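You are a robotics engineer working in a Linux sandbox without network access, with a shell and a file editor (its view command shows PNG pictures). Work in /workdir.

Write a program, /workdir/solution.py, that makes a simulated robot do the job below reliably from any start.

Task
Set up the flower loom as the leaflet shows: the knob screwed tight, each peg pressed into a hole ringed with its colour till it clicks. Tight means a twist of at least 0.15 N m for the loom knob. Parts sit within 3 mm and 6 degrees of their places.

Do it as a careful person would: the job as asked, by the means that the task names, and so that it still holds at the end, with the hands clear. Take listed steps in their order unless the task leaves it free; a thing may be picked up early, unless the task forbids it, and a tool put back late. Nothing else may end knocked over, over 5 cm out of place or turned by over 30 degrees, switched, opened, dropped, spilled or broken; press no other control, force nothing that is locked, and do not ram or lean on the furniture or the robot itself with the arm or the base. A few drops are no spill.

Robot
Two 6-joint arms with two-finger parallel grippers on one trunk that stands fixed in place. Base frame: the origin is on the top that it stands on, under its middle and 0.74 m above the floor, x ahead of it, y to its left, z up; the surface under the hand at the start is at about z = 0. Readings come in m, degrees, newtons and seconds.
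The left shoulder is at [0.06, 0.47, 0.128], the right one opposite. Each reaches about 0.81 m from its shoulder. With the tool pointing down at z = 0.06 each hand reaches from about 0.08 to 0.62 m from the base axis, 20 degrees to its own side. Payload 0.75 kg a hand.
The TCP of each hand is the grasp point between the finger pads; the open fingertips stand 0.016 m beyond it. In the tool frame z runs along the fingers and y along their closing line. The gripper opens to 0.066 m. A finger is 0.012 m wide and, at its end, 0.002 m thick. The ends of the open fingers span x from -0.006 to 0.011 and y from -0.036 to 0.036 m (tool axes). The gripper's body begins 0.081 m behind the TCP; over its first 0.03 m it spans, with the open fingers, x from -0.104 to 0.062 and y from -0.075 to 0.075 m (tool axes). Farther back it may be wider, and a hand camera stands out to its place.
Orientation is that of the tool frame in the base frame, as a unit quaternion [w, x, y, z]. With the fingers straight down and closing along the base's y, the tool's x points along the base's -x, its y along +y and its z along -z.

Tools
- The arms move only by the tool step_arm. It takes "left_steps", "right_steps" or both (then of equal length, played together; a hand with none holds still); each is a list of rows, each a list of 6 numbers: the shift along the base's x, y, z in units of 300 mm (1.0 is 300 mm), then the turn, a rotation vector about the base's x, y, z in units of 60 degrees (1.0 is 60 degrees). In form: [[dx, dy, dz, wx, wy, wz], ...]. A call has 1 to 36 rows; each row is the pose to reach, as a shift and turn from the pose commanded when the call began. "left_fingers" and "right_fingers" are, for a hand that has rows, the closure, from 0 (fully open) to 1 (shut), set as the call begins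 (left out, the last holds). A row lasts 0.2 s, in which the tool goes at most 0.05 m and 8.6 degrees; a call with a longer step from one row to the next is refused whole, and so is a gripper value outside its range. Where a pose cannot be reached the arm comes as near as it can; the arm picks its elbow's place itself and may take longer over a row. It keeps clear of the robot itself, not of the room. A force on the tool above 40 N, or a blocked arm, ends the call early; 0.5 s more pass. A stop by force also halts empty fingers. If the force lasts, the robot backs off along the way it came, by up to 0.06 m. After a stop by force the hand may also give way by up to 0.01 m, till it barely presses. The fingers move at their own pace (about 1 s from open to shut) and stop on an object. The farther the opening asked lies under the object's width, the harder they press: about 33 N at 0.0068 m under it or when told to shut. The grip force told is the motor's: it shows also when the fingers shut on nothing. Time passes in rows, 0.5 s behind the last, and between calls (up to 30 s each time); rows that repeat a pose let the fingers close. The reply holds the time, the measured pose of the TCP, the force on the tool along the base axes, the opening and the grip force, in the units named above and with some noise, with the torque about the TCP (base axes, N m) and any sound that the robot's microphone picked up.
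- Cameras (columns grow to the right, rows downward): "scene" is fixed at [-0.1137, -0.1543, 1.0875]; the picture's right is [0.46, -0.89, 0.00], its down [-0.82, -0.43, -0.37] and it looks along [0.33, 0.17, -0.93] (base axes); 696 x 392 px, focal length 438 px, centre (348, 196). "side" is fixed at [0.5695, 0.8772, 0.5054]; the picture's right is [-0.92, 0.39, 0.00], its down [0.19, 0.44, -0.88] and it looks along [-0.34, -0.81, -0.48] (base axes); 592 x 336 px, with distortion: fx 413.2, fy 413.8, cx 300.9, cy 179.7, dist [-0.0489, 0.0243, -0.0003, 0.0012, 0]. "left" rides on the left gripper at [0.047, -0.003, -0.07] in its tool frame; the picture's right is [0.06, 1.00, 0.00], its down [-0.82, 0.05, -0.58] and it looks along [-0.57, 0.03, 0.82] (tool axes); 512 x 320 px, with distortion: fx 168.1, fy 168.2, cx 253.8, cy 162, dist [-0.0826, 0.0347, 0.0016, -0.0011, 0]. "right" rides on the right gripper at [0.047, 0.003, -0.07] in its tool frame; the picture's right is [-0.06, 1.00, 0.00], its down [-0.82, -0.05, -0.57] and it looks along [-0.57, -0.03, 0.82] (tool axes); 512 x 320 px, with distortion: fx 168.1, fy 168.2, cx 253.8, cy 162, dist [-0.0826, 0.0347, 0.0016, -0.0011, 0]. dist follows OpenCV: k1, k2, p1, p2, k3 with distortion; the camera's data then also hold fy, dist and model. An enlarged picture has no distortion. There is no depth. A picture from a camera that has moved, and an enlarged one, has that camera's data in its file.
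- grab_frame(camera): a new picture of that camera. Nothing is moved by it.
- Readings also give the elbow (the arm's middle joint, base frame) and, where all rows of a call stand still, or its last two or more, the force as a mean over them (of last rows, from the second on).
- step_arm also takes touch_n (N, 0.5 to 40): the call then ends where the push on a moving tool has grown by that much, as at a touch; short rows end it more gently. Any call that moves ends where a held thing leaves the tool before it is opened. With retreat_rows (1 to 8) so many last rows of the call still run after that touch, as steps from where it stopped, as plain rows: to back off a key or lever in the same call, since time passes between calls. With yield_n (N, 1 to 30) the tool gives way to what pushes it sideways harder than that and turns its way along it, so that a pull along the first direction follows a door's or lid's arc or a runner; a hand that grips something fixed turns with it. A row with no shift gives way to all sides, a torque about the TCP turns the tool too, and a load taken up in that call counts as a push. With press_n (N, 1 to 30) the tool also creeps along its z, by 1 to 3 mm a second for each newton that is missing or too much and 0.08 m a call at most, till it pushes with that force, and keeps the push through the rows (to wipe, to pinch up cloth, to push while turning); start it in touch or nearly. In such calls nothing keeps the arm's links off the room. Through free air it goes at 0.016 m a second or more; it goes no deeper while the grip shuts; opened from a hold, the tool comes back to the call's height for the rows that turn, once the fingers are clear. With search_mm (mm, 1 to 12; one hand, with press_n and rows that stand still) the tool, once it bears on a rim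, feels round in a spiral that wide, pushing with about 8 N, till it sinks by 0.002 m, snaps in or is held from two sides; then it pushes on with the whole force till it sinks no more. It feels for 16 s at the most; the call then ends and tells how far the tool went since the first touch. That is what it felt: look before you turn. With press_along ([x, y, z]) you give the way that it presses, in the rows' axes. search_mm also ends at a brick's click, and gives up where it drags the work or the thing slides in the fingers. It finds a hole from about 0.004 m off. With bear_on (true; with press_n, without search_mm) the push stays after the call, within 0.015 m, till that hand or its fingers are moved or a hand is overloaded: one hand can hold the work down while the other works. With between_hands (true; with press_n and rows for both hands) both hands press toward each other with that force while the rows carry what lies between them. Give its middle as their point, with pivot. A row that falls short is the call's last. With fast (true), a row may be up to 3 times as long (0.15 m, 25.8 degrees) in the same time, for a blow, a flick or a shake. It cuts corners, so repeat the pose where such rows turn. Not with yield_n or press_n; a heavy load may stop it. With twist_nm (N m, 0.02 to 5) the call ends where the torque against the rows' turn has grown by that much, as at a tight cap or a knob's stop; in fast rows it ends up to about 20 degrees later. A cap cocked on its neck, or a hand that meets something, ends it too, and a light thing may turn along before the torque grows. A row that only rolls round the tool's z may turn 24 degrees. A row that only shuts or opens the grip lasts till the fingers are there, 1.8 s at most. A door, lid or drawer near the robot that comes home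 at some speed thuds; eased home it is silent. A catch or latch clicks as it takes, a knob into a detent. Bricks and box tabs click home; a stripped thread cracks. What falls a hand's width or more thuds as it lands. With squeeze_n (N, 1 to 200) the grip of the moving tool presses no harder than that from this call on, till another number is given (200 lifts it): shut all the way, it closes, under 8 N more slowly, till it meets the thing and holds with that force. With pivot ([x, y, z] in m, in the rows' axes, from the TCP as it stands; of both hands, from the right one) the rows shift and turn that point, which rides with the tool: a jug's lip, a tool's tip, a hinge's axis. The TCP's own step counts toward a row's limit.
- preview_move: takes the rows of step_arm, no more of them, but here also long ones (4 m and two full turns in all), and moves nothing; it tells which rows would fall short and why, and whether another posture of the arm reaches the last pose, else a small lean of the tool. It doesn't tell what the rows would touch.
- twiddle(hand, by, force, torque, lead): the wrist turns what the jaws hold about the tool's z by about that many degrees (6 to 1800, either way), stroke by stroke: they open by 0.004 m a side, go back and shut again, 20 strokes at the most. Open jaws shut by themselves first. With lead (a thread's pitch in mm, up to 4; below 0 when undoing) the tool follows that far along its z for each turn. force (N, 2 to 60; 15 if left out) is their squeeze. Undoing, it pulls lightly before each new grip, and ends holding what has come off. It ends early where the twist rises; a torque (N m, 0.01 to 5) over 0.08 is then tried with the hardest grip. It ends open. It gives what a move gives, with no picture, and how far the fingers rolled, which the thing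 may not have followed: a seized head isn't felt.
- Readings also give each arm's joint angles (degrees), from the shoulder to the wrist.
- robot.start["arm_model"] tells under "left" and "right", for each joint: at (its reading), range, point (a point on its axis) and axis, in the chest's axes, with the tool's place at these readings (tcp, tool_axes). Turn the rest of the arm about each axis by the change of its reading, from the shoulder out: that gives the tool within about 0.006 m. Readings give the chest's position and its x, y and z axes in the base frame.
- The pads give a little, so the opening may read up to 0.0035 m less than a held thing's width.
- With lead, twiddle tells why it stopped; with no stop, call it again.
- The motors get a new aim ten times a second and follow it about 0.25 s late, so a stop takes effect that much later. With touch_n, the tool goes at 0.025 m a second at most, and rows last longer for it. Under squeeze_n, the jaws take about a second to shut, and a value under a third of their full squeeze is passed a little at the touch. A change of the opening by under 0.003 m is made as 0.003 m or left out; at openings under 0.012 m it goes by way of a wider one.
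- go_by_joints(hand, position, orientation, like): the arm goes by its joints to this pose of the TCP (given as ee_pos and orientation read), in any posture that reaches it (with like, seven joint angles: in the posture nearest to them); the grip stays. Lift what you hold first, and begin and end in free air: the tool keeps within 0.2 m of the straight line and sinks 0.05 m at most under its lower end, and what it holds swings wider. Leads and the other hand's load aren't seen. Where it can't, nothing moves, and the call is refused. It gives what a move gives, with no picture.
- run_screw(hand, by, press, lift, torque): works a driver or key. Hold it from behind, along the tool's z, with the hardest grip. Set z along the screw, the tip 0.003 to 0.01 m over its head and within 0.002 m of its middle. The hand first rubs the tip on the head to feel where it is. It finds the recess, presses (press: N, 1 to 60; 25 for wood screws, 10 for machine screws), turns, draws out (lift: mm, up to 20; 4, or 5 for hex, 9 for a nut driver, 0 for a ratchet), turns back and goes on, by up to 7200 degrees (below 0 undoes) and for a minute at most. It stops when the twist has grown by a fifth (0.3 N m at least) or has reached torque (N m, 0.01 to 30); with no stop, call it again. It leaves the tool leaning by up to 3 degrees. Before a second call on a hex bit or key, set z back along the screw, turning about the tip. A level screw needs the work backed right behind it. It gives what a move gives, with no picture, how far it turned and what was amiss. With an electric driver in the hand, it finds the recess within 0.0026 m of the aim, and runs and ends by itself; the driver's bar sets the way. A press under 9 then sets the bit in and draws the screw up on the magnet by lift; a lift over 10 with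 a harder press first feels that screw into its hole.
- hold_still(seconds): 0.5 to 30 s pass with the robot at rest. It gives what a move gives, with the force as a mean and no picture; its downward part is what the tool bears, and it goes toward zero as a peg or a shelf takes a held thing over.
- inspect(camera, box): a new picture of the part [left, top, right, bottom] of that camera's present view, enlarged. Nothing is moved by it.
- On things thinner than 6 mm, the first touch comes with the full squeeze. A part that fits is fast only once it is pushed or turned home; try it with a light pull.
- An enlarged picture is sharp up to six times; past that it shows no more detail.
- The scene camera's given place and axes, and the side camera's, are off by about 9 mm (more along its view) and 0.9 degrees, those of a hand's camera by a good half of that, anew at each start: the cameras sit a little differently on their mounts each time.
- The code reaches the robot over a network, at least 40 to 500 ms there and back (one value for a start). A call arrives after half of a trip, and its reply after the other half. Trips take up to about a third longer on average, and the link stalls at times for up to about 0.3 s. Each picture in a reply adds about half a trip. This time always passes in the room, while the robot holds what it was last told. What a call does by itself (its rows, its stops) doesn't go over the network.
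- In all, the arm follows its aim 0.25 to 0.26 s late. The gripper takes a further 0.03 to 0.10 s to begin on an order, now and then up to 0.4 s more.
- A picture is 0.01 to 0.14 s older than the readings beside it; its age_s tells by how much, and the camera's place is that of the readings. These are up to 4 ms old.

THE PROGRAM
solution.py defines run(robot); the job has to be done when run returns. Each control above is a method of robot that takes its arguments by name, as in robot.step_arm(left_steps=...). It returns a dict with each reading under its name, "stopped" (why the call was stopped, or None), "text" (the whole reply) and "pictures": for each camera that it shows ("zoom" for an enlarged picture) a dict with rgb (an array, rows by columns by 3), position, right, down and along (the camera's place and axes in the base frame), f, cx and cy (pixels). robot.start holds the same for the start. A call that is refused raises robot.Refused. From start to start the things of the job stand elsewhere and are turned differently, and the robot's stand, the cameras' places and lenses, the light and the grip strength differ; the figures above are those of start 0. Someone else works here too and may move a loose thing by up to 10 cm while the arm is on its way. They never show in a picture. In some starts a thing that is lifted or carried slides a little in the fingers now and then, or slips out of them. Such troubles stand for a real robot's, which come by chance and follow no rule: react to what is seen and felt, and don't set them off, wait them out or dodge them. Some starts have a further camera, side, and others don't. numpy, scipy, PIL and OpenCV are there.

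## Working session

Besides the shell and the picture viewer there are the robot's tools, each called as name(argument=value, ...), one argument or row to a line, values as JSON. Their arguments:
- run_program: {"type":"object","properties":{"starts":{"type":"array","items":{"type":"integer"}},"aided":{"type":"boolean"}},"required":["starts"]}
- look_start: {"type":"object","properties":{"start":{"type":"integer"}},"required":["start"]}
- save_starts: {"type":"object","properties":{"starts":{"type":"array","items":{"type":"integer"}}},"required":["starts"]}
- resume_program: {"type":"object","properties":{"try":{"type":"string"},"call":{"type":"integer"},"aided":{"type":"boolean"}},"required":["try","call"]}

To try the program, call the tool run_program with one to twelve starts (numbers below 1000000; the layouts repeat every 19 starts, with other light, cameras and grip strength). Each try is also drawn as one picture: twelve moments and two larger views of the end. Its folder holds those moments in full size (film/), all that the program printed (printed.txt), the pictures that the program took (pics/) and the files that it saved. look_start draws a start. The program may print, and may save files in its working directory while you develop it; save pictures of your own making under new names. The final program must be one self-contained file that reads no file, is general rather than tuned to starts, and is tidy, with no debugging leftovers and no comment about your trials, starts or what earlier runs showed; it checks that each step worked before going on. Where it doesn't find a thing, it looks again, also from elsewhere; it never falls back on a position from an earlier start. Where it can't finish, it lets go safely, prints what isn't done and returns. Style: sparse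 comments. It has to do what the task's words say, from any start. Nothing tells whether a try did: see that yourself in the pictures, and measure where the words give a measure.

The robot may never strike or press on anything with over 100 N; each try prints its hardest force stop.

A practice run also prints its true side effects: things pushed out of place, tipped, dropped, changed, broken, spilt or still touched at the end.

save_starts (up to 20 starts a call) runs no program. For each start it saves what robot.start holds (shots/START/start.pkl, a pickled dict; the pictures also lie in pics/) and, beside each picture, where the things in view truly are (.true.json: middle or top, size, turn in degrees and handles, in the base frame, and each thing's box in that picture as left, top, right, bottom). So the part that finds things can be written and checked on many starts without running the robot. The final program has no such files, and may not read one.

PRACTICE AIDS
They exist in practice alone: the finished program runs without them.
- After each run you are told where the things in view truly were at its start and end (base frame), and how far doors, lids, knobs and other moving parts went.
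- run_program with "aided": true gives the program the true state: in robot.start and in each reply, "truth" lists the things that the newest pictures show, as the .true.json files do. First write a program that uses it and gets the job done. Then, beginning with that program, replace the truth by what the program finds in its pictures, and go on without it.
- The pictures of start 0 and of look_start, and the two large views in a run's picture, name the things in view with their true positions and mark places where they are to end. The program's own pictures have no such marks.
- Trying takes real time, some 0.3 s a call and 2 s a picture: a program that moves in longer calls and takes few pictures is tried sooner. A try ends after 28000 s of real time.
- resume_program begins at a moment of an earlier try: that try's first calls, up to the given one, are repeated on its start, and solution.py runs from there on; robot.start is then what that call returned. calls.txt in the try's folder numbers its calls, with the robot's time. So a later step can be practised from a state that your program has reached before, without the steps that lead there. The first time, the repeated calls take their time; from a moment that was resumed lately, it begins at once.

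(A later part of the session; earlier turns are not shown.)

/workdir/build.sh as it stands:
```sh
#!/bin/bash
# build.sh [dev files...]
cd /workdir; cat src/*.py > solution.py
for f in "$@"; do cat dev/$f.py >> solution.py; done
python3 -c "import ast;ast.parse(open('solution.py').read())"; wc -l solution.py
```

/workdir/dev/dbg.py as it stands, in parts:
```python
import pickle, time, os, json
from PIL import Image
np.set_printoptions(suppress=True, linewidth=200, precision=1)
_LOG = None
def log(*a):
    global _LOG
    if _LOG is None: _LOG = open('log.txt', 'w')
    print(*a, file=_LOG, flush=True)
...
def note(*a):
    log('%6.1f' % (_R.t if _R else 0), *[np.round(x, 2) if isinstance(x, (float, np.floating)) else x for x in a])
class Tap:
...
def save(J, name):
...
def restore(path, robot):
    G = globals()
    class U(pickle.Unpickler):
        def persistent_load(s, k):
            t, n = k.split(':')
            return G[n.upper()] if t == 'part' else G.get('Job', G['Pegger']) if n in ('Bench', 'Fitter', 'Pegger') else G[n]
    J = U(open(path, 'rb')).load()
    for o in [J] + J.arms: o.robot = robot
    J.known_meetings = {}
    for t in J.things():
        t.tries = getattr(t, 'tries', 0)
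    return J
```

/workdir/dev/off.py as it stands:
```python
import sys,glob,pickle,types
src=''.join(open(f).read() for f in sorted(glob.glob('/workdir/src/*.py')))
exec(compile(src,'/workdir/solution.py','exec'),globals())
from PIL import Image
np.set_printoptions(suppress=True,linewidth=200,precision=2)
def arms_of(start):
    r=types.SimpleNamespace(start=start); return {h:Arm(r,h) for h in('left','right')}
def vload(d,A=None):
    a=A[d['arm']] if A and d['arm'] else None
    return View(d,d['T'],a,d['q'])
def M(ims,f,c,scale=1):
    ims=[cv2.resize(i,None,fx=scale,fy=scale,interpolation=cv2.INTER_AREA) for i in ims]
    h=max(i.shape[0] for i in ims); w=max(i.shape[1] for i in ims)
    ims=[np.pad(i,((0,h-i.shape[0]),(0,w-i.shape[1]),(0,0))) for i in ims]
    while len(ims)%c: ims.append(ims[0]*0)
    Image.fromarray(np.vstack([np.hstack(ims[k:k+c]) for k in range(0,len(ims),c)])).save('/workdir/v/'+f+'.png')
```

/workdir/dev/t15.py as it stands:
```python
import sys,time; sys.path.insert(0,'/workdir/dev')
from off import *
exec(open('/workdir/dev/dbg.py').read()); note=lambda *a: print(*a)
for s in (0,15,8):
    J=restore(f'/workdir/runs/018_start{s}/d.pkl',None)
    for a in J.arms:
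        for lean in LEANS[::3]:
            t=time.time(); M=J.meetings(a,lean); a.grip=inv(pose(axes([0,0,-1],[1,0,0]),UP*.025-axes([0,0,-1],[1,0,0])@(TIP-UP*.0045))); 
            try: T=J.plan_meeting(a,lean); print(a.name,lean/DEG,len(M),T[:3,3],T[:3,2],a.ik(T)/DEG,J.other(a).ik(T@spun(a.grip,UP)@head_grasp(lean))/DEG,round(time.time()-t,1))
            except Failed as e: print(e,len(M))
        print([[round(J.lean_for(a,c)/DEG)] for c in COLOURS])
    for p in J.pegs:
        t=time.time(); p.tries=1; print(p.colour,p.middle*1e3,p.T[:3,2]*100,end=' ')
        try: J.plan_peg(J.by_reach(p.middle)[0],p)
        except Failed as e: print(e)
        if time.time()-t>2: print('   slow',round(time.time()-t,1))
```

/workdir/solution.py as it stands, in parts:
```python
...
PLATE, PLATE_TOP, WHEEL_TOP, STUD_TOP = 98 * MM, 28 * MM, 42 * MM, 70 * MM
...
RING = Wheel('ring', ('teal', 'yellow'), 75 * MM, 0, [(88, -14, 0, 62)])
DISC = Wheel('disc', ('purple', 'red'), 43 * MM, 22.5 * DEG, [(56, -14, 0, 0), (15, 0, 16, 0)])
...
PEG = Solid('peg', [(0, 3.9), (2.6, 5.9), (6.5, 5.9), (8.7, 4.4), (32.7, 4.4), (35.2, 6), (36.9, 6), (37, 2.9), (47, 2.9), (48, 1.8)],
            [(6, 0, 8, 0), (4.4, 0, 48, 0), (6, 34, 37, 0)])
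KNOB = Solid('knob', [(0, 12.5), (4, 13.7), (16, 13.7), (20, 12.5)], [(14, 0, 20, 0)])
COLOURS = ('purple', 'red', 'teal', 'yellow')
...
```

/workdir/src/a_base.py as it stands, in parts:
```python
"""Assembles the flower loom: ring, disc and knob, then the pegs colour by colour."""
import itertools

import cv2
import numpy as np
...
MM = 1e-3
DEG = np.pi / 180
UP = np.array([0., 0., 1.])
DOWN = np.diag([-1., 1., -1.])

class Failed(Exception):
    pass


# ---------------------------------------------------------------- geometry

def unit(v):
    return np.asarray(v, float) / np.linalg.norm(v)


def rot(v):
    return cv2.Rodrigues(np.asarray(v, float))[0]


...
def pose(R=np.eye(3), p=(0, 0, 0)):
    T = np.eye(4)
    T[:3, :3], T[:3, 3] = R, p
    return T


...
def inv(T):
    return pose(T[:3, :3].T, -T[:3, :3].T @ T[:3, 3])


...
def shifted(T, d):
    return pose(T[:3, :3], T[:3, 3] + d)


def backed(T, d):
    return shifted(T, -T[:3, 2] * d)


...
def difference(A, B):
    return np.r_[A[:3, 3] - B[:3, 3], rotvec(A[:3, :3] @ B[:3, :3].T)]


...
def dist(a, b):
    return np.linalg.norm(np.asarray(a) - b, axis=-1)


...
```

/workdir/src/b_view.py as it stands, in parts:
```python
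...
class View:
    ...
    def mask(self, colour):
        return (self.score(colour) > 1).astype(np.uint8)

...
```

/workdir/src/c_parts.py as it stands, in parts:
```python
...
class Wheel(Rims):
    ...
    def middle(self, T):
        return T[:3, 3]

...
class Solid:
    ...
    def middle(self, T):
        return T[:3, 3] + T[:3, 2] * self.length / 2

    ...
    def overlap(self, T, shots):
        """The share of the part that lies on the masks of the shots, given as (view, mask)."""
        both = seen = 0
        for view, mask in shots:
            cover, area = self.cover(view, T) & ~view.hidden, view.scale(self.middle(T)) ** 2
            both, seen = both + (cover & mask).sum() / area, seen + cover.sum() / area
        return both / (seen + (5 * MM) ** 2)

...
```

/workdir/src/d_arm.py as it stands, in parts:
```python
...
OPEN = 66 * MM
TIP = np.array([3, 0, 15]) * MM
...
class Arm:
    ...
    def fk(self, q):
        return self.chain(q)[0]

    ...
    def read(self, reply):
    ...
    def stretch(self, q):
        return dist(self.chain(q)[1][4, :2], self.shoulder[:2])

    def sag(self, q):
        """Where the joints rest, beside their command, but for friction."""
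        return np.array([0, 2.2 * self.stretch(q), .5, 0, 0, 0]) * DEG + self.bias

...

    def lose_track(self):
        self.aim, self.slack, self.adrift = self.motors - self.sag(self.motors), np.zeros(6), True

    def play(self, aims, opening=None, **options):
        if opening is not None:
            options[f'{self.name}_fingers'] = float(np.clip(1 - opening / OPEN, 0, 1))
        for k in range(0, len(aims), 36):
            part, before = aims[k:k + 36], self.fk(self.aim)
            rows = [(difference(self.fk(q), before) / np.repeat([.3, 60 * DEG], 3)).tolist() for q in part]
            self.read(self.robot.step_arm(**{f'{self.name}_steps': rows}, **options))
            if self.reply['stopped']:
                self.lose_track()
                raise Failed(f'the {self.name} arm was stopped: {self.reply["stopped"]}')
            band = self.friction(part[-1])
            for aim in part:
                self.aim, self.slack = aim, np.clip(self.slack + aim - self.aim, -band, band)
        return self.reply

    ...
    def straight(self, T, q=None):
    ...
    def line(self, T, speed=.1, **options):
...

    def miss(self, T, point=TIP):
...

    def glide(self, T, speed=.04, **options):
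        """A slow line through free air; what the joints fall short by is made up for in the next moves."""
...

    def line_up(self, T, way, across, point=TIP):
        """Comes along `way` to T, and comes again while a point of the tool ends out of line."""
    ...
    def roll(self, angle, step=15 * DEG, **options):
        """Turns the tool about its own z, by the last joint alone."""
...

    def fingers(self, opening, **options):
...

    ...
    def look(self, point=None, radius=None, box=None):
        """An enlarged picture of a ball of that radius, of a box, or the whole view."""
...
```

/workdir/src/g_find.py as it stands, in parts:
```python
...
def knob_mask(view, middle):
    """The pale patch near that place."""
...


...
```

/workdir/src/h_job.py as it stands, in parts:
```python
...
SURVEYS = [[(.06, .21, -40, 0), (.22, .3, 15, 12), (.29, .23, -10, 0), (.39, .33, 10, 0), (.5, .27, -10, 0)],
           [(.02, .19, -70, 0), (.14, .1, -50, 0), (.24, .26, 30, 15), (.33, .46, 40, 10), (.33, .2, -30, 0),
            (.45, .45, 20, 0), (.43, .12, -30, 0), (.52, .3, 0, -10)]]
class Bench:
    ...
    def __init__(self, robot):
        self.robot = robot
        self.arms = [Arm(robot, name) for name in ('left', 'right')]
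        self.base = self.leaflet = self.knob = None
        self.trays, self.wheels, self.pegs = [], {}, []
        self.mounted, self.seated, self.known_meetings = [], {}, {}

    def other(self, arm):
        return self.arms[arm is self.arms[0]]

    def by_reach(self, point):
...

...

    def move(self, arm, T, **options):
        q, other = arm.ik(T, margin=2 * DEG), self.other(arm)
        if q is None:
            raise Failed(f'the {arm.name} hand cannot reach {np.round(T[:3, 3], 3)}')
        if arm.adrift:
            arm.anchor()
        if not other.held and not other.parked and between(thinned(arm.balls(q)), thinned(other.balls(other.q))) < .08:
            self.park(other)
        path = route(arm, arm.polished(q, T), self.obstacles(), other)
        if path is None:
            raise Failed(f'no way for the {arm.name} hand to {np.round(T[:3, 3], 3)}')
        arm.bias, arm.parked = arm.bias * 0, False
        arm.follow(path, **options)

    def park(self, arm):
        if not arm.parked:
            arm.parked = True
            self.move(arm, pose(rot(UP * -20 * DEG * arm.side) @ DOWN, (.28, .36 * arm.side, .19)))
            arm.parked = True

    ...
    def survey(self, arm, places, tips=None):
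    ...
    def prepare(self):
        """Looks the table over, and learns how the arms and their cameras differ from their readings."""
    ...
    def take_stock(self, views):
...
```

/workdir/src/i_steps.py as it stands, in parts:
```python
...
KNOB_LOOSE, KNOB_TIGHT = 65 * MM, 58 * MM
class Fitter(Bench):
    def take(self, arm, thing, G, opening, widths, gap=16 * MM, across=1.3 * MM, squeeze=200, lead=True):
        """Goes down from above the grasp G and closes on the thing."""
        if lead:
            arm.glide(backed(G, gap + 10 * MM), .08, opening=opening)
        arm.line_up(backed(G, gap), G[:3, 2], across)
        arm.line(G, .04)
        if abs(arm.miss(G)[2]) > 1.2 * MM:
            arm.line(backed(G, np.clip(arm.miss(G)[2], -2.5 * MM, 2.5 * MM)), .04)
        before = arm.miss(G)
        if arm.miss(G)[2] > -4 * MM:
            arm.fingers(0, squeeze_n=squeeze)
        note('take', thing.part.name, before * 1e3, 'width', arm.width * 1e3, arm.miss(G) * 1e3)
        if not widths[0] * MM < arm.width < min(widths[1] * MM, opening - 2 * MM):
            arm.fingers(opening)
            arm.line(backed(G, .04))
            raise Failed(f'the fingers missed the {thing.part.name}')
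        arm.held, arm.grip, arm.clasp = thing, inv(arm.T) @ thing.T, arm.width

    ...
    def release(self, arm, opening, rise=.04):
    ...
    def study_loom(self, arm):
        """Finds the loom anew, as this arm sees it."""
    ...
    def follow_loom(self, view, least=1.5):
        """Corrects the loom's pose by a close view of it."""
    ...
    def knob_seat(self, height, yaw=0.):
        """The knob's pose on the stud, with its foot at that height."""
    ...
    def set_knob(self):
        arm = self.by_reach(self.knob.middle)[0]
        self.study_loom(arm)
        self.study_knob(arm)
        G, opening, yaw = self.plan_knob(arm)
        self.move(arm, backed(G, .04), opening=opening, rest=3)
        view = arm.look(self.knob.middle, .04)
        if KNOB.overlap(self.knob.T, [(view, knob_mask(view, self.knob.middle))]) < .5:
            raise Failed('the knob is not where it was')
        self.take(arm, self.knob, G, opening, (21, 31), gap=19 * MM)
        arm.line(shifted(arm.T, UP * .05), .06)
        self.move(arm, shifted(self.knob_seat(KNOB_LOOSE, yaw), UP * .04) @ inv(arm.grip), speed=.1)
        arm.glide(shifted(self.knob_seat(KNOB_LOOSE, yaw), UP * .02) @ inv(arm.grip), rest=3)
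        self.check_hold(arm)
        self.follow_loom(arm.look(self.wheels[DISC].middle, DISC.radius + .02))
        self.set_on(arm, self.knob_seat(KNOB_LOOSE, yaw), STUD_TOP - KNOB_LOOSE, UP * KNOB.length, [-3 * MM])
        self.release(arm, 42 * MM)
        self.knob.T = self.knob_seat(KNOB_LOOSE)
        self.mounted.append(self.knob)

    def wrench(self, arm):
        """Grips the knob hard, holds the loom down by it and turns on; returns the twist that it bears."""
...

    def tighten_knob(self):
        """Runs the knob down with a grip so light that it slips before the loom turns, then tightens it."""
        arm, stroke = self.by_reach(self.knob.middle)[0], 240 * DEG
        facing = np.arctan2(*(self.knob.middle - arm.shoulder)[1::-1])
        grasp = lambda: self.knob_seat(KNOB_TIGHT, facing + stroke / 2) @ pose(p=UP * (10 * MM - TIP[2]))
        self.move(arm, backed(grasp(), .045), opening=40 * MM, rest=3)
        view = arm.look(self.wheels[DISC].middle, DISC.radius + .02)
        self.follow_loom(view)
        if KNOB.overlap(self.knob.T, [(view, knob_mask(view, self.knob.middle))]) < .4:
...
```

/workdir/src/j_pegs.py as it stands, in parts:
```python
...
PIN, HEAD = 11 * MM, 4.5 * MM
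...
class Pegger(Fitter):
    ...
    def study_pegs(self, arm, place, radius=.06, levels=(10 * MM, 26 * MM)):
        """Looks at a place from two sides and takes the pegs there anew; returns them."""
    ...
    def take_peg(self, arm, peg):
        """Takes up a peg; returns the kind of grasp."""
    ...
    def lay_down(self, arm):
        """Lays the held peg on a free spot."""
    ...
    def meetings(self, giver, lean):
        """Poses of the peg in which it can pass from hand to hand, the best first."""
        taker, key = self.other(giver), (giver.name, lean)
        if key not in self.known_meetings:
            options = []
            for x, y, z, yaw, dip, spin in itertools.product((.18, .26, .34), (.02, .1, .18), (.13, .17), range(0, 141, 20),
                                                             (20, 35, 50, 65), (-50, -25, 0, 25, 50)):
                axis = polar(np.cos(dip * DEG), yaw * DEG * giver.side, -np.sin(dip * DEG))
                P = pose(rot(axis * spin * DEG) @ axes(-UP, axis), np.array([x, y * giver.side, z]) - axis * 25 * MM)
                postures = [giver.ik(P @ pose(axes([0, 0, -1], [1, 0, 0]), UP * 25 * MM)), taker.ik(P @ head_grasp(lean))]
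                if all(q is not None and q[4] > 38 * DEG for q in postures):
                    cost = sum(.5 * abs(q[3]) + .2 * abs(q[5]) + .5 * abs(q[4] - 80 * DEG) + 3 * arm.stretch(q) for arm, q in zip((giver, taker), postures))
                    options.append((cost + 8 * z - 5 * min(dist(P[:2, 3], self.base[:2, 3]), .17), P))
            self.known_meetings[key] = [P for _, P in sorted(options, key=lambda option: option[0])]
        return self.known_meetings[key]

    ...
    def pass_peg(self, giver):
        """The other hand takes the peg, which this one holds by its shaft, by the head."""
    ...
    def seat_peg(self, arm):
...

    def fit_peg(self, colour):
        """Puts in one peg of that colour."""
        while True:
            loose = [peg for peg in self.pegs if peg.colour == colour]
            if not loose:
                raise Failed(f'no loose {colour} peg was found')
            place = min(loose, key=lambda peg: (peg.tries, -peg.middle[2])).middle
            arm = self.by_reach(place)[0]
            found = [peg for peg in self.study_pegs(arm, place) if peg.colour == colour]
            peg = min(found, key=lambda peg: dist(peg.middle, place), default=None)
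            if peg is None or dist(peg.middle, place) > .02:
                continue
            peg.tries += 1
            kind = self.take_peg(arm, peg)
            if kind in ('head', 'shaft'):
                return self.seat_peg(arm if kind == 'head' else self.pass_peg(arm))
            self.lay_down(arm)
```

```bash
cd /workdir && python3 - <<'E'
s=open('/workdir/src/j_pegs.py').read()
s=s.replace("+ 3 * arm.stretch(q) for arm","+ 30 * (arm.stretch(q) - .37) ** 2 for arm")
open('/workdir/src/j_pegs.py','w').write(s)
s=open('/workdir/dev/off.py').read()
s=s.replace("from PIL import Image\n","from PIL import Image\nexec(open('/workdir/dev/dbg.py').read(),globals())\ndef note(*a): print(*[np.round(x,2) if isinstance(x,(float,np.floating)) else x for x in a])\n",1)
open('/workdir/dev/off.py','w').write(s)
s=open('/workdir/dev/t15.py').read()
s=s.replace("exec(open('/workdir/dev/dbg.py').read()); note=lambda *a: print(*a)\n","")
open('/workdir/dev/t15.py','w').write(s)
E
python3 dev/t15.py 2>&1 | sed 's/np.float64//g' | cut -c1-200
```

```text
left 14.999999999999998 1088 [0.19 0.11 0.13] [-0.65 -0.71 -0.27] [ 40.58  14.63 122.24  77.55  80.02  63.57] [76.87 20.8  82.8   3.31 40.13 27.64] 2.1
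left 43.0 788 [0.35 0.19 0.13] [-0.58 -0.77 -0.27] [ 17.71  26.65 101.47  65.55  94.91  28.43] [ 77.01  47.06  50.4  -55.87  43.6   47.47] 3.5
[[15], [15], [15], [15]]
right 14.999999999999998 1088 [ 0.19 -0.11  0.13] [-0.65  0.71 -0.27] [ 40.58  14.63 122.25  77.55  80.02  63.58] [76.87 20.81 82.79  3.32 40.13 27.64] 2.3
right 43.0 788 [ 0.35 -0.19  0.13] [-0.58  0.77 -0.27] [ 17.71  26.64 101.48  65.55  94.91  28.44] [ 77.01  47.06  50.4  -55.88  43.6   47.48] 3.6
[[15], [15], [15], [15]]
purple [ 105.08 -178.44    7.85] [-98.08 -17.52   8.57] plan shaft 24.0 (4, 0.0) tool z [ -8.44  -1.51 -99.63]
purple [ 554.95 -348.19    8.4 ] [-39.23  91.65   7.79] plan shaft 24.0 (4, 0.0) tool z [ -3.07   7.16 -99.7 ]
purple [301.35 242.52   9.74] [  0.54 -99.99  -0.91] plan ends 60.0 ((3.8738424340501862), 3.5) tool z [  -0.      0.91 -100.  ]
purple [135.27 198.44  10.38] [98.32 17.91  3.4 ] plan shaft 24.0 (4, 0.0) tool z [  3.34   0.61 -99.94]
red [  84.71 -226.39    7.69] [-60.76  79.43   0.54] plan shaft 24.0 (4, 0.0) tool z [  -0.33    0.43 -100.  ]
red [140.45 355.71   4.34] [-61.59 -78.76   2.01] plan shaft 18.0 (4, 1.23) tool z [-17.59  11.26 -97.79]
red [275.44 408.81   9.8 ] [97.09 23.84 -2.07] plan shaft 13.0 ((-2.3081322153507764), 0.62) tool z [  2.99 -20.67 -97.79]
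   slow 4.4
red [ 302.84 -305.66    9.56] [-23.93 -97.09   0.63] plan shaft 14.0 (2.5999999999999996, 1.5425) tool z [-20.34   4.37 -97.81]
teal [126.04 278.14   4.7 ] [-72.17 -69.17   2.52] plan shaft 24.0 (4, 0.0) tool z [ -1.82  -1.74 -99.97]
teal [370.59 431.77   7.13] [ 43.1   87.87 -20.53] plan shaft 18.0 (4, 0.0) tool z [ -9.04 -18.44 -97.87]
teal [ 336.31 -422.06    8.06] [-97.12  23.81   0.36] plan shaft 24.0 (4, 0.0) tool z [  -0.35    0.09 -100.  ]
teal [ 170.94 -171.03    8.52] [99.39 10.95  1.08] plan shaft 24.0 (4, 0.0) tool z [  1.07   0.12 -99.99]
yellow [239.26 204.62   6.6 ] [99.83 -1.97  5.43] plan shaft 24.0 (4, 1.23) tool z [  5.72  20.68 -97.67]
yellow [ 254.85 -242.77   12.  ] [13.64 99.02 -3.13] plan shaft 13.0 ((-1.2788302585540114), 0.89) tool z [ -0.43  -3.1  -99.95]
   slow 4.1
yellow [ 370.34 -308.99   11.46] [ 95.54 -29.43  -2.33] plan shaft 24.0 (4, 0.0) tool z [ -2.23   0.69 -99.97]
yellow [423.17 428.91   8.41] [-74.46 -65.43  13.24] plan shaft 24.0 (4, 0.48) tool z [  4.   -24.16 -96.95]
left 14.999999999999998 1087 [0.27 0.11 0.13] [-0.45 -0.78 -0.42] [ 34.56  13.35 115.94  72.7   71.13  54.62] [ 73.82  23.84  79.46 -14.31  38.4   21.98] 2.0
left 43.0 788 [0.27 0.03 0.13] [-0.49 -0.77 -0.41] [ 43.4   22.8  100.99  74.41  68.29  28.8 ] [ 87.06  18.24 110.65 -99.97  52.19  96.21] 2.4
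[[15], [15], [15], [15]]
right 14.999999999999998 1087 [ 0.19 -0.11  0.13] [-0.65  0.71 -0.27] [ 40.57  14.62 122.21  77.54  80.03  63.61] [76.86 20.8  82.76  3.32 40.17 27.63] 2.0
right 43.0 788 [ 0.27 -0.03  0.13] [-0.58  0.77 -0.27] [41.74 28.14 98.72 79.83 77.1  35.25] [ 83.24  13.78 107.36 -81.34  40.34  84.  ] 2.3
[[15], [15], [15], [15]]
purple [136.59 198.63   5.53] [ 65.15 -75.86  -0.25] plan shaft 24.0 (4, 0.0) tool z [  -0.17    0.19 -100.  ]
purple [ 184.15 -294.28    3.25] [ 57.16 -81.93   4.6 ] plan shaft 24.0 (4, 0.75) tool z [  2.63  -3.77 -99.89]
purple [ 483.47 -269.87   10.24] [-14.01  98.99  -2.05] plan shaft 24.0 (4, 0.0) tool z [  0.29  -2.03 -99.98]
purple [287.41 247.16  30.67] [  0.93  -1.08 -99.99] plan head 26.0 (4, 0.0) tool z [-24.98  -1.04 -96.82]
red [ 524.45 -200.35    8.77] [  4.34 -99.89   1.61] plan shaft 18.0 (4, 0.0) tool z [  0.07  -1.61 -99.99]
red [122.5  250.61   6.24] [-97.18 -23.11  -4.73] plan shaft 24.0 (4, 0.0) tool z [  4.61   1.1  -99.89]
red [ 101.55 -230.13    8.56] [-97.17  22.81   6.11] plan shaft 24.0 (4, 0.0) tool z [ -5.95   1.4  -99.81]
red [323.75 257.11  11.06] [-99.79  -5.21   3.87] plan shaft 24.0 (4, 0.0) tool z [ -3.87  -0.2  -99.92]
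teal [  59.52 -180.58    8.73] [-81.53 -57.88   1.58] plan shaft 24.0 (4, 0.0) tool z [ -1.29  -0.92 -99.99]
teal [ 287.11 -175.85   10.57] [-54.43  83.89  -0.09] plan shaft 24.0 (4, 0.0) tool z [   0.05   -0.07 -100.  ]
teal [233.75 202.38   7.03] [-99.74  -6.05  -3.86] plan shaft 18.0 (4, 0.0) tool z [  3.85   0.23 -99.93]
teal [355.49 207.59   9.38] [-31.38  92.99  19.21] plan shaft 24.0 (4, 0.0) tool z [ -6.14  18.2  -98.14]
yellow [ 215.24 -398.85   12.22] [98.95 12.7   6.85] plan shaft 24.0 (4, 0.0) tool z [  6.79   0.87 -99.77]
yellow [266.19 280.71   9.3 ] [ -0.2  -99.94  -3.43] plan ends 60.0 ((1.5019775336357164), 3.0) tool z [  0.01   3.43 -99.94]
   slow 3.4
yellow [ 464.07 -366.62   11.81] [-21.81  97.54   3.21] plan shaft 24.0 (4, 0.0) tool z [ -0.7    3.13 -99.95]
yellow [244.33 434.17   9.74] [-27.6   94.74 -16.2 ] plan shaft 24.0 (4, 0.0) tool z [  4.53 -15.55 -98.68]
left 14.999999999999998 1088 [0.19 0.11 0.13] [-0.65 -0.71 -0.27] [ 40.54  14.62 122.25  77.53  80.04  63.58] [76.87 20.81 82.78  3.31 40.15 27.65] 2.0
left 43.0 788 [0.27 0.03 0.13] [-0.58 -0.77 -0.27] [41.73 28.14 98.77 79.83 77.11 35.21] [ 83.26  13.8  107.37 -81.35  40.36  84.02] 2.0
[[15], [15], [15], [15]]
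right 14.999999999999998 1089 [ 0.19 -0.11  0.13] [-0.65  0.71 -0.27] [ 40.57  14.63 122.24  77.55  80.02  63.59] [76.87 20.77 82.82  3.32 40.14 27.64] 1.9
right 43.0 788 [ 0.27 -0.03  0.14] [-0.34  0.57 -0.74] [50.09 17.97 93.69 46.1  61.4  57.57] [  87.14   26.39  117.96 -126.5    72.53  131.61] 2.7
[[15], [15], [15], [15]]
purple [ 191.73 -340.01    4.94] [-5.65 99.84  0.78] plan shaft 24.0 (4, 0.0) tool z [  -0.04    0.78 -100.  ]
purple [318.96 162.54   8.64] [-43.35  89.92   5.95] plan shaft 18.0 ((3.959766684485082), 1.0625) tool z [ -2.58   5.36 -99.82]
purple [170.26 145.84   8.56] [-13.85  98.86   5.97] plan shaft 24.0 (4, 0.0) tool z [ -0.83   5.91 -99.82]
purple [ 318.15 -380.75   12.02] [ 82.36 -56.21  -7.53] plan shaft 18.0 (2.0999999999999996, 2.25) tool z [ 18.19  38.75 -90.37]
red [ 175.15 -269.31    6.74] [56.32 82.63 -0.41] plan shaft 24.0 (4, 0.0) tool z [  -0.23   -0.33 -100.  ]
red [182.8  209.6    4.95] [24.65 96.9   1.47] plan shaft 24.0 (4, 0.0) tool z [  0.36   1.43 -99.99]
red [401.63 175.72  14.74] [-67.79  73.37   4.67] plan shaft 24.0 (4, 0.48) tool z [-18.37 -10.76 -97.71]
red [ 398.83 -451.69   10.04] [86.67 49.76  3.6 ] plan shaft 24.0 (4, 0.0) tool z [  3.12   1.79 -99.94]
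teal [ 111.1  -278.88    7.94] [ 87.6  -48.23   0.36] plan shaft 24.0 (4, 0.0) tool z [   0.31   -0.17 -100.  ]
teal [234.45 335.95  10.13] [-31.29  94.97  -0.96] plan shaft 24.0 (4, 0.0) tool z [   0.3    -0.91 -100.  ]
teal [119.36 123.43   9.08] [-41.73  90.62   6.83] plan shaft 24.0 (4, 0.0) tool z [ -2.86   6.2  -99.77]
teal [ 211.37 -444.26    4.83] [-12.52  99.2   -1.53] plan shaft 18.0 ((3.2028194626332382), 0.0) tool z [  0.19  -1.52 -99.99]
yellow [458.65 109.06   8.47] [-36.28  91.31  18.59] plan shaft 18.0 (4, 0.0) tool z [ -6.86  17.28 -98.26]
yellow [359.41 177.2   12.04] [-82.05  57.14   1.72] plan shaft 24.0 (4, 0.0) tool z [ -1.41   0.98 -99.99]
yellow [ 320.87 -351.02    8.69] [ -1.72 -99.98   0.52] plan shaft 18.0 (4, 0.75) tool z [  -0.01   -0.52 -100.  ]
yellow [ 496.17 -499.41    9.64] [-99.56  -9.38   0.73] plan shaft 24.0 (4, 0.0) tool z [  -0.73   -0.07 -100.  ]
```

```bash
cd /workdir && cat > dev/e10.py <<'E'
def run(robot):
    s = {.3092: 0}.get(round(robot.start.get('x', .3092), 4))
    J = restore('/workdir/runs/018_start0/d.pkl', Tap(robot))
    try:
        J.tighten_knob(); save(J, 'e')
        for k in range(4):
            J.fit_peg('purple'); save(J, 'p%d' % k)
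    except Failed as e:
        print('failed', e)
E
./build.sh dbg e10
```

```text
1920 solution.py
```

resume_program(
  try="018_start0",
  call=184,
)

```text
start 0: the program ran to its end; ended at 422 s after 45 calls; force stops 0; side effects: flower loom knob is still touched; picture: runs/022_start0/film.png
truly, at the start (base frame, m): loom base middle [0.306, 0.009, 0.035], turned -107.0 degrees; loom ring middle [0.418, 0.292, 0.013], turned 171.0 degrees; loom disc middle [0.4, -0.213, 0.021], turned -15.0 degrees; loom knob middle [0.462, -0.316, 0.016], turned 44.0 degrees; loom peg middle [0.174, -0.169, 0.006], turned 8.0 degrees; loom peg middle [0.428, 0.431, 0.01], turned -56.0 degrees; loom peg middle [0.13, 0.282, 0.006], turned -138.0 degrees; loom peg middle [0.377, -0.304, 0.012], turned -106.0 degrees; loom peg middle [0.375, 0.434, 0.009], turned 58.0 degrees; loom peg middle [0.261, -0.24, 0.012], turned -6.0 degrees; loom peg middle [0.347, -0.419, 0.006], turned 77.0 degrees; loom peg middle [0.242, 0.208, 0.006], turned -2.0 degrees; loom peg middle [0.139, 0.202, 0.006], turned 10.0 degrees; loom peg middle [0.31, -0.303, 0.012], turned -13.0 degrees; loom peg middle [0.305, 0.246, 0.012], turned -180.0 degrees; loom peg middle [0.091, -0.227, 0.006], turned 129.0 degrees
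truly, at the end (base frame, m): loom base middle [0.306, 0.011, 0.035], turned -107.0 degrees; loom ring middle [0.306, 0.011, 0.035], turned 163.0 degrees; loom disc middle [0.306, 0.011, 0.043], turned -17.0 degrees; loom knob middle [0.306, 0.011, 0.07], turned -100.0 degrees; loom peg middle [0.174, -0.169, 0.006], turned 8.0 degrees; loom peg middle [0.428, 0.431, 0.01], turned -56.0 degrees; loom peg middle [0.13, 0.282, 0.006], turned -138.0 degrees; loom peg middle [0.377, -0.304, 0.012], turned -106.0 degrees; loom peg middle [0.375, 0.434, 0.009], turned 57.0 degrees; loom peg middle [0.261, -0.24, 0.012], turned -6.0 degrees; loom peg middle [0.347, -0.419, 0.006], turned 77.0 degrees; loom peg middle [0.242, 0.208, 0.006], turned -2.0 degrees; loom peg middle [0.139, 0.202, 0.006], turned 10.0 degrees; loom peg middle [0.31, -0.303, 0.012], turned -13.0 degrees; loom peg middle [0.305, 0.246, 0.012], turned -180.0 degrees; loom peg middle [0.091, -0.227, 0.006], turned 129.0 degrees
failed the left arm was stopped: stopped in row 4 (left hand): the held thing left the tool; the commanded pose is now the measured one
```

```bash
cd /workdir; cat runs/022_start0/log.txt | sed 's/np.float64//g' | cut -c1-220
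```

```text
 323.2    trace 11 [12  6 12  4 12  7  0 12  9 10 12 12 12 12 12 12]
 323.2 follow [-1.5  0.8 -1.5  0.2  0.4  1.8]
 340.3 stroke 0 27.5 [-1.2  0.8 -4. ] 0.05
 352.9 stroke 1 27.5 [ 1.9  0.1 -2.1] 0.03
 363.9 stroke 2 27.8 [ 0.1 -0.5 -1.6] 0.05
 375.4 stroke 3 27.5 [ 0.9 -1.  -0.8] 0.03
 388.3 stroke 4 27.5 [ 0.6  1.3 -0.5] 0.01
 400.5 stroke 5 27.5 [-2.1  1.9  1.1] 0.05
 413.2 stroke 6 27.5 [0.2 2.2 1.3] 0.04
 422.3 STOPPED step_arm stopped in row 4 (left hand): the held thing left the tool; the commanded pose is now the measured one
```

```bash
cd /workdir && cat > src/k_run.py <<'E'


# ---------------------------------------------------------------- the job

class Job(Pegger):
    def missing(self):
        count = lambda colour: sum(peg.colour == colour for peg in [*self.pegs, *self.seated.values()])
        return self.knob is None or any(count(colour) < 4 for colour in COLOURS)

    def look_round(self):
        """Takes stock of the table; looks from more places while something is missing."""
        tried = [(peg.middle, peg.tries) for peg in self.pegs]
        views = [] if self.calibrated else self.prepare()
        self.calibrated = True
        for places in SURVEYS:
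            if not views or places is not SURVEYS[0]:
                views += [view for arm in self.arms for view in self.survey(arm, places)]
            try:
                self.take_stock(views)
            except Failed:
                if places is SURVEYS[-1]:
                    raise
                continue
            if self.mounted:
                arm = self.by_reach(self.base[:3, 3])[0]
                self.study_loom(arm)
                self.study_pegs(arm, self.base[:3, 3] + UP * WHEEL_TOP, .13, (WHEEL_TOP + 6 * MM, PLATE_TOP + 6 * MM, 6 * MM))
            if not self.missing():
                break
        for peg in self.pegs:
            peg.tries = max([tries for middle, tries in tried if dist(middle, peg.middle) < .015], default=0)
        note('stock', [sum(p.colour == c for p in self.pegs) for c in COLOURS], self.knob and self.knob.middle * 1e3)
        self.unsure = False

    def check_pegs(self):
        """Looks whether every peg still stands in its hole."""
        views = self.study_loom(self.by_reach(self.base[:3, 3])[0])
        for hole, peg in list(self.seated.items()):
            shares = [PEG.overlap(shifted(peg.T, UP * PIN), [(view, view.mask(peg.colour))]) for view in views]
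            note('check', hole[0].name, hole[1], np.array(shares) * 100)
            if max(shares) < .35:
                del self.seated[hole]
                raise Failed(f'a {peg.colour} peg is not in its hole')
        self.checked = True

    def steps(self):
        """What is still to do, in the leaflet's order."""
        steps = [(f'put on the {wheel.name}', self.mount_wheel, wheel) for wheel in (RING, DISC) if self.wheels.get(wheel) not in self.mounted]
        steps += [('put on the knob', self.set_knob)] * (self.knob not in self.mounted)
        steps += [('screw the knob tight', self.tighten_knob)] * (not self.tight)
        for colour in COLOURS:
            done = sum(peg.colour == colour for peg in self.seated.values())
            steps += [(f'press in {colour} peg {k + 1}', self.fit_peg, colour) for k in range(done, 4)]
        return steps + [('check the pegs', self.check_pegs)] * (not self.checked)

    def put_back(self, arm):
        if arm.held.part is PEG:
            return self.lay_down(arm)
        T = arm.held.T @ inv(arm.grip)
        self.move(arm, shifted(T, UP * .05), speed=.1)
        arm.glide(shifted(T, UP * .015))
        arm.line(T, .03)
        self.release(arm, 44 * MM)

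    def set_down_here(self, arm):
        """Lowers the hand till it meets something, and lets go."""
        T = arm.T
        while arm.T[2, 3] < T[2, 3] + 7 * MM and T[2, 3] > .02 and arm.straight(shifted(T, -UP * 8 * MM)):
            T = shifted(T, -UP * 8 * MM)
            arm.line(T, .04)
        self.release(arm, min(arm.width + 14 * MM, OPEN))

    def withdraw(self, arm):
        if arm.held:
            arm.fingers(0)
            arm.held = arm.held if arm.width > arm.clasp / 2 else None
        if not arm.held:
            arm.fingers(min(arm.width + 12 * MM, OPEN), squeeze_n=200)
        ways = [shifted(arm.T, UP * .04), backed(arm.T, .04)]
        for T in ways if arm.held else ways[::-1]:
            if not arm.parked and arm.straight(T):
                return arm.line(T, .06)

    def clear_hands(self):
        """Puts down what the hands hold, and takes them out of the way."""
        holding = lambda action: lambda arm: arm.held and action(arm)
        for action in (self.withdraw, holding(self.put_back), holding(self.set_down_here), self.park):
            for arm in sorted(self.arms, key=lambda arm: bool(arm.held)):
                try:
                    action(arm)
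                except (Failed, self.robot.Refused) as trouble:
                    print(f'While clearing the hands: {trouble}.')

    def work(self):
        failures = Counter()
        while self.steps():
            name, action, *what = self.steps()[0]
            try:
                if self.unsure:
                    self.look_round()
                note('STEP', name)
                action(*what)
                checkpoint(self, name)
            except Exception as trouble:
                print(f'Could not {name} yet: {trouble}.')
                explain(trouble)
                failures[name] += 1
                self.unsure = True
                self.clear_hands()
                if failures[name] == 6:
                    return
        self.clear_hands()


def run(robot):
    job = Job(robot)
    job.work()
    undone = [name for name, *_ in job.steps()]
    print('Not done: ' + '; '.join(undone) + '.' if undone else 'The loom is set up.')
E
python3 - <<'E'
s=open('/workdir/src/a_base.py').read()
s=s.replace("import itertools\n","import itertools\nfrom collections import Counter\n")
s=s.replace('''class Failed(Exception):
    pass
''','''class Failed(Exception):
    pass


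class Missed(Failed):
    """A grasp came to nothing; the hand is open and clear again."""


class Stopped(Failed):
    """The robot ended a move early."""
''')
open('/workdir/src/a_base.py','w').write(s)
s=open('/workdir/src/d_arm.py').read()
s=s.replace("raise Failed(f'the {self.name} arm was stopped","raise Stopped(f'the {self.name} arm was stopped")
s=s.replace('''    def lose_track(self):
        self.aim, self.slack, self.adrift = self.motors - self.sag(self.motors), np.zeros(6), True
''','''    def lose_track(self):
        """After a stop the command is the pose at which the arm was then."""
        self.bias, self.slack, self.adrift = np.zeros(6), np.zeros(6), True
        self.aim = self.motors - self.sag(self.motors) / 2
''')
open('/workdir/src/d_arm.py','w').write(s)
s=open('/workdir/src/h_job.py').read()
s=s.replace("        self.mounted, self.seated, self.known_meetings = [], {}, {}\n","        self.mounted, self.seated, self.known_meetings = [], {}, {}\n        self.strokes, self.unsure = 0, True\n        self.calibrated = self.tight = self.checked = False\n")
s=s.replace('''            arm.parked = True
            self.move(arm, pose(rot(UP * -20 * DEG * arm.side) @ DOWN, (.28, .36 * arm.side, .19)))
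''','''            self.move(arm, pose(rot(UP * -20 * DEG * arm.side) @ DOWN, (.28, .36 * arm.side, .19)), alone=True)
''')
s=s.replace("    def move(self, arm, T, **options):","    def move(self, arm, T, alone=False, **options):").replace("        if not other.held and not other.parked and between","        if not (alone or other.held or other.parked) and between")
open('/workdir/src/h_job.py','w').write(s)
s=open('/workdir/src/i_steps.py').read()
s=s.replace("raise Failed(f'the fingers missed","raise Missed(f'the fingers missed")
a=s.index('    def tighten_knob(')
s=s[:a]+'''    def reach_for_knob(self, arm, yaw):
        """Brings the open fingers round the knob on the stud; returns the hand's pose."""
        grasp = lambda: self.knob_seat(KNOB_TIGHT, yaw) @ pose(p=UP * (10 * MM - TIP[2]))
        self.move(arm, backed(grasp(), .045), opening=40 * MM, rest=3)
        view = arm.look(self.wheels[DISC].middle, DISC.radius + .02)
        self.follow_loom(view)
        if KNOB.overlap(self.knob.T, [(view, knob_mask(view, self.knob.middle))]) < .4:
            self.mounted.remove(self.knob)
            raise Failed('the knob is not on the stud')
        arm.glide(backed(grasp(), .032))
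        arm.line_up(backed(grasp(), .022), -UP, MM)
        return grasp()

    def tighten_knob(self):
        """Runs the knob down with a grip so light that it slips before the loom turns, then tightens it."""
        arm, stroke = self.by_reach(self.knob.middle)[0], 240 * DEG
        yaw = np.arctan2(*(self.knob.middle - arm.shoulder)[1::-1]) + stroke / 2
        G = self.reach_for_knob(arm, yaw)
        for _ in range(18):
            self.strokes += 1
            try:
                if dist(arm.miss(G), 0) > 2 * MM:
                    arm.glide(G)
                arm.fingers(0, squeeze_n=np.clip(self.strokes / 2 - 2, 4.5, 8))
                arm.roll(stroke)
                note('stroke', self.strokes, arm.width * 1e3, (arm.T - G)[:3, 3] * 1e3, arm.twist)
                self.tight = self.strokes > 8 and self.wrench(arm) > .22
                arm.fingers(40 * MM, squeeze_n=200)
            except Stopped:
                arm.fingers(40 * MM, squeeze_n=200)
                arm.line(shifted(arm.T, UP * .04))
                G = self.reach_for_knob(arm, yaw)
                continue
            if self.tight:
                arm.line(shifted(arm.T, UP * .04))
                self.knob.T = self.knob_seat(KNOB_TIGHT)
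                return self.study_loom(arm)
            arm.roll(difference(G, arm.fk(arm.goal))[3:] @ G[:3, 2] % -(2 * np.pi), 20 * DEG)
        raise Failed('the knob does not get tight')
'''
s=s.replace("        self.knob.T = self.knob_seat(KNOB_LOOSE)\n","        self.knob.T, self.strokes = self.knob_seat(KNOB_LOOSE), 0\n")
s=s.replace("        arm = self.by_reach(self.knob.middle)[0]\n        self.study_loom(arm)","        if self.knob is None:\n            raise Failed('the knob was not found')\n        arm = self.by_reach(self.knob.middle)[0]\n        self.study_loom(arm)")
s=s.replace("squeeze_n=np.clip(self.strokes / 2 - 2, 4.5, 8)","squeeze_n=min(max(self.strokes / 2 - 2, 4.5), 8)")
open('/workdir/src/i_steps.py','w').write(s)
s=open('/workdir/src/j_pegs.py').read()
a=s.index('    def fit_peg(')
s=s[:a]+'''    def fit_peg(self, colour):
        """Puts in one peg of that colour; one that lies awkwardly is first laid down elsewhere."""
        for _ in range(8):
            loose = [peg for peg in self.pegs if peg.colour == colour]
            if not loose:
                break
            place = min(loose, key=lambda peg: (peg.tries, -peg.middle[2])).middle
            arm = self.by_reach(place)[0]
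            found = [peg for peg in self.study_pegs(arm, place) if peg.colour == colour and dist(peg.middle, place) < .025]
            if not found:
                continue
            peg = min(found, key=lambda peg: dist(peg.middle, place))
            peg.tries += 1
            try:
                kind = self.take_peg(arm, peg)
            except Missed:
                continue
            if kind in ('head', 'shaft'):
                return self.seat_peg(arm if kind == 'head' else self.pass_peg(arm))
            self.lay_down(arm)
            peg.tries = 0
        raise Failed(f'no loose {colour} peg was found that can be taken')
'''
open('/workdir/src/j_pegs.py','w').write(s)
s=open('/workdir/dev/dbg.py').read()
s=s.replace("    J.known_meetings = {}\n","    J.__dict__ = {**dict(known_meetings={}, strokes=0, unsure=False, calibrated=True, tight=False, checked=False), **J.__dict__}\n")
s+='''
import traceback
def explain(e):
    note('FAILED', repr(e))
    if not isinstance(e, Failed): log(traceback.format_exc())
    if STOP_AT_FAILURE: raise SystemExit
def checkpoint(J, name):
    J.sightings = J.tips = None
    save(J, name.replace('press in ', '').replace(' peg ', '').replace('put on the ', '').replace(' ', '_'))
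    if name == LAST: raise SystemExit
STOP_AT_FAILURE, LAST = False, None
_run = globals().get('run')
def run(robot):
    try: _run(Tap(robot))
    except SystemExit: pass
def resumed(path, last=None, stop=False):
    def run(robot):
        global LAST, STOP_AT_FAILURE
        LAST, STOP_AT_FAILURE = last, stop
        try: restore('/workdir/runs/' + path + '.pkl', Tap(robot)).work()
        except SystemExit: pass
    return run
'''
open('/workdir/dev/dbg.py','w').write(s)
E
cat > res.sh <<'E'
#!/bin/bash
# res.sh RUN/STATE [last step] [stop at failure]
cd /workdir; echo "run = resumed('$1', '${2:-none}', ${3:-False})" > dev/res.py; ./build.sh dbg res
grep -h "saved $(basename $1) " runs/$(dirname $1)/log.txt
E
cat > lg.sh <<'E'
#!/bin/bash
sed 's/np.float64//g; s/  */ /g; s/\[ /[/g; s/ \]/]/g' /workdir/runs/$1/log.txt | grep -v "${2:- trace}" | cut -c1-${3:-220}
E
chmod +x res.sh lg.sh; ./res.sh 018_start0/d "press in purple peg 4" True
```

```text
2079 solution.py
 315.6 saved d call 184
```

resume_program(
  try="018_start0",
  call=184,
)

```text
start 0: the program ran to its end; ended at 657 s after 177 calls; force stops 0; side effects: none; picture: runs/023_start0/film.png
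truly, at the start (base frame, m): loom base middle [0.306, 0.009, 0.035], turned -107.0 degrees; loom ring middle [0.418, 0.292, 0.013], turned 171.0 degrees; loom disc middle [0.4, -0.213, 0.021], turned -15.0 degrees; loom knob middle [0.462, -0.316, 0.016], turned 44.0 degrees; loom peg middle [0.174, -0.169, 0.006], turned 8.0 degrees; loom peg middle [0.428, 0.431, 0.01], turned -56.0 degrees; loom peg middle [0.13, 0.282, 0.006], turned -138.0 degrees; loom peg middle [0.377, -0.304, 0.012], turned -106.0 degrees; loom peg middle [0.375, 0.434, 0.009], turned 58.0 degrees; loom peg middle [0.261, -0.24, 0.012], turned -6.0 degrees; loom peg middle [0.347, -0.419, 0.006], turned 77.0 degrees; loom peg middle [0.242, 0.208, 0.006], turned -2.0 degrees; loom peg middle [0.139, 0.202, 0.006], turned 10.0 degrees; loom peg middle [0.31, -0.303, 0.012], turned -13.0 degrees; loom peg middle [0.305, 0.246, 0.012], turned -180.0 degrees; loom peg middle [0.091, -0.227, 0.006], turned 129.0 degrees
truly, at the end (base frame, m): loom base middle [0.308, 0.006, 0.035], turned -107.0 degrees; loom ring middle [0.308, 0.006, 0.035], turned 163.0 degrees; loom disc middle [0.308, 0.006, 0.043], turned -17.0 degrees; loom knob middle [0.308, 0.006, 0.068], turned 77.0 degrees; loom peg middle [0.174, -0.169, 0.006], turned 8.0 degrees; loom peg middle [0.41, 0.45, 0.006], turned 132.0 degrees; loom peg middle [0.13, 0.282, 0.006], turned -138.0 degrees; loom peg middle [0.377, -0.304, 0.012], turned -106.0 degrees; loom peg middle [0.378, 0.43, 0.008], turned 29.0 degrees; loom peg middle [0.261, -0.24, 0.012], turned -6.0 degrees; loom peg middle [0.347, -0.419, 0.006], turned 77.0 degrees; loom peg middle [0.242, 0.195, 0.006], turned -91.0 degrees; loom peg middle [0.312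, -0.037, 0.055], turned 59.0 degrees; loom peg middle [0.31, -0.303, 0.012], turned -13.0 degrees; loom peg middle [0.265, 0.002, 0.055], turned -11.0 degrees; loom peg middle [0.091, -0.227, 0.006], turned 129.0 degrees
Could not press in purple peg 3 yet: a purple peg is not where it should be.
```

```bash
cd /workdir; ./lg.sh 023_start0
```

```text
 0.0 STEP screw the knob tight
 323.1 follow [-1.5 0.7 -1.5 0.2 0.4 1.8]
 340.6 stroke 1 27.3 [0.9 0.3 0.5] 0.05
 353.2 stroke 2 27.5 [0.8 0.3 -2.7] 0.05
 365.7 stroke 3 27.5 [1.6 0.8 -0.8] 0.03
 377.9 stroke 4 27.5 [0.4 2. -0.3] 0.05
 389.4 stroke 5 27.5 [0.1 2. 1.6] 0.01
 402.0 stroke 6 27.8 [-0.8 1.8 3.6] 0.06
 414.4 STOPPED step_arm stopped in row 17 (left hand): the held thing left the tool; the commanded pose is now the measured one
 427.1 follow [1. -4.3 -0.2 -0. -0.1 -0.8]
 439.3 stroke 8 27.5 [0.2 0.4 -3.9] 0.06
 451.7 stroke 9 27.5 [-0.2 0.6 -4.8] 0.04
 459.5 wrench [0. 0. 4.2 3.8 5.6 7.8] 
 473.5 stroke 10 27.5 [0.9 -0.1 5.1] 0.04
 481.1 wrench [0. 0. 23.2 24.2 31.7 30.7] 
 490.2 studied ring [305.1 2.5 42.] 0.39 -17.08
 490.2 studied disc [305.3 2.3 41.9] 0.28 5.76
 490.2 saved screw_the_knob_tight call 82
 490.2 STEP press in purple peg 1
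 497.5 pegs purple [136. 196.7 4.8] [98.5 17.3 -1.9] before 1
 497.5 plan shaft 24.0 (4, 0.0) tool z [-1.9 -0.3 -100.]
 502.5 hover [0.6 0.9 0.7] [98.5 17.5 -0.9]
 508.3 take peg [-0.5 -0.5 -1.2] width 7.6 [-0.5 0. -1.2]
 516.5 peg in hand left [24. 0. 11.6] [-100. -0.4 0.3] -> [24.4 0. 10.5] [-100. -0.7 1.8]
 521.0 taker sees [-3.4 -1.4 -3.4] [-2.8 -0.3 100.]
 523.2 taker sees [-0.5 -0.2 0.5] [0.4 -0.5 100.]
 528.1 take peg [-0.5 -0.3 -0.3] width 10.5 [-0.7 -1.1 0.5]
 531.2 peg in hand right [3.7 1. 7.] [26.3 0.5 96.5] -> [2.9 -0.1 7.7] [27.4 1.4 96.2]
 534.5 follow [1.7 -0.2 2. 0.5 0. -1.9]
 536.4 follow [-0.1 -0.1 0.2 0.1 0.1 0.]
 536.4 peg in hand right [2.9 -0.1 7.7] [27.4 1.4 96.2] -> [3.3 -0.1 7.3] [26.1 1.1 96.5]
 539.9 set_on 3.0 [-0.2 0.3 4.1] [-0.4 0.1 6.5] 
 541.9 press 7 [-0.3 -0.6 -1.3] [2.6 4.5 15.4] 10.5 heard: snap
 541.9 seated disc 6 True [-0.7 -0.3 -1.3]
 546.0 saved purple1 call 115
 546.0 STEP press in purple peg 2
 556.9 pegs purple [301.8 242.3 11.8] [0.9 -100. 1.] before 1
 556.9 plan ends 60.0 (4, 3.5) tool z [0. -1. -100.]
 561.5 hover [0.4 0.5 -0.3] [0.5 -100. 1.2]
 568.9 take peg [0. -0.6 -0.7] width 46.7 [-0.5 1. -0.6]
 586.9 pegs purple [340.5 259.7 11.5] [-59.1 -80.6 -1.3] before 1
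 586.9 plan shaft 24.0 (4, 0.0) tool z [0.8 1.1 -100.]
 592.3 hover [-0.3 -0.3 0.3] [-59.4 -80.4 -2.4]
 598.4 take peg [-0.6 -1.1 -0.8] width 7.8 [-0.5 -1.6 -0.5]
 608.1 peg in hand left [24.1 1.5 11.] [-100. 0.5 -0.2] -> [24.8 0. 11.1] [-100. -0.9 -0.1]
 612.4 taker sees [-3.1 -0.8 -1.4] [-2.9 0.2 100.]
 614.9 taker sees [-0.9 -0. 1.2] [1.2 0.3 100.]
 622.3 take peg [-0.5 -0.4 0.8] width 10.5 [-0.6 -0.4 1.3]
 625.5 peg in hand right [3.5 0.4 6.2] [26.2 0. 96.5] -> [5.1 -0. 5.3] [24.8 0.6 96.9]
 628.1 follow [-0.4 -0. -0.6 -0.1 -0. -0.]
 630.3 follow [0.2 -0.3 -0.1 -0. 0. 0.]
 630.3 peg in hand right [5.1 -0. 5.3] [24.8 0.6 96.9] -> [4.9 0.1 8.2] [27.1 -0.1 96.3]
 633.7 set_on 3.0 [0.8 2.7 9.1] [1.9 3.5 10.5] 
 638.6 set_on 3.0 [-0.3 1.2 4.9] [-0.9 0. 6.1] 
 640.6 press 7 [0.1 -0.4 -1.3] [0.2 0.4 11.2] 10.5 heard: snap
 640.6 seated disc 4 True [-0.4 0.5 -1.3]
 644.9 saved purple2 call 171
 644.9 STEP press in purple peg 3
 652.7 pegs purple [557. -349.2 6.8] [-39.5 91.6 6.9] before 1
 652.7 plan shaft 24.0 (4, 0.0) tool z [-2.7 6.3 -99.8]
 657.0 FAILED Failed('a purple peg is not where it should be')
```

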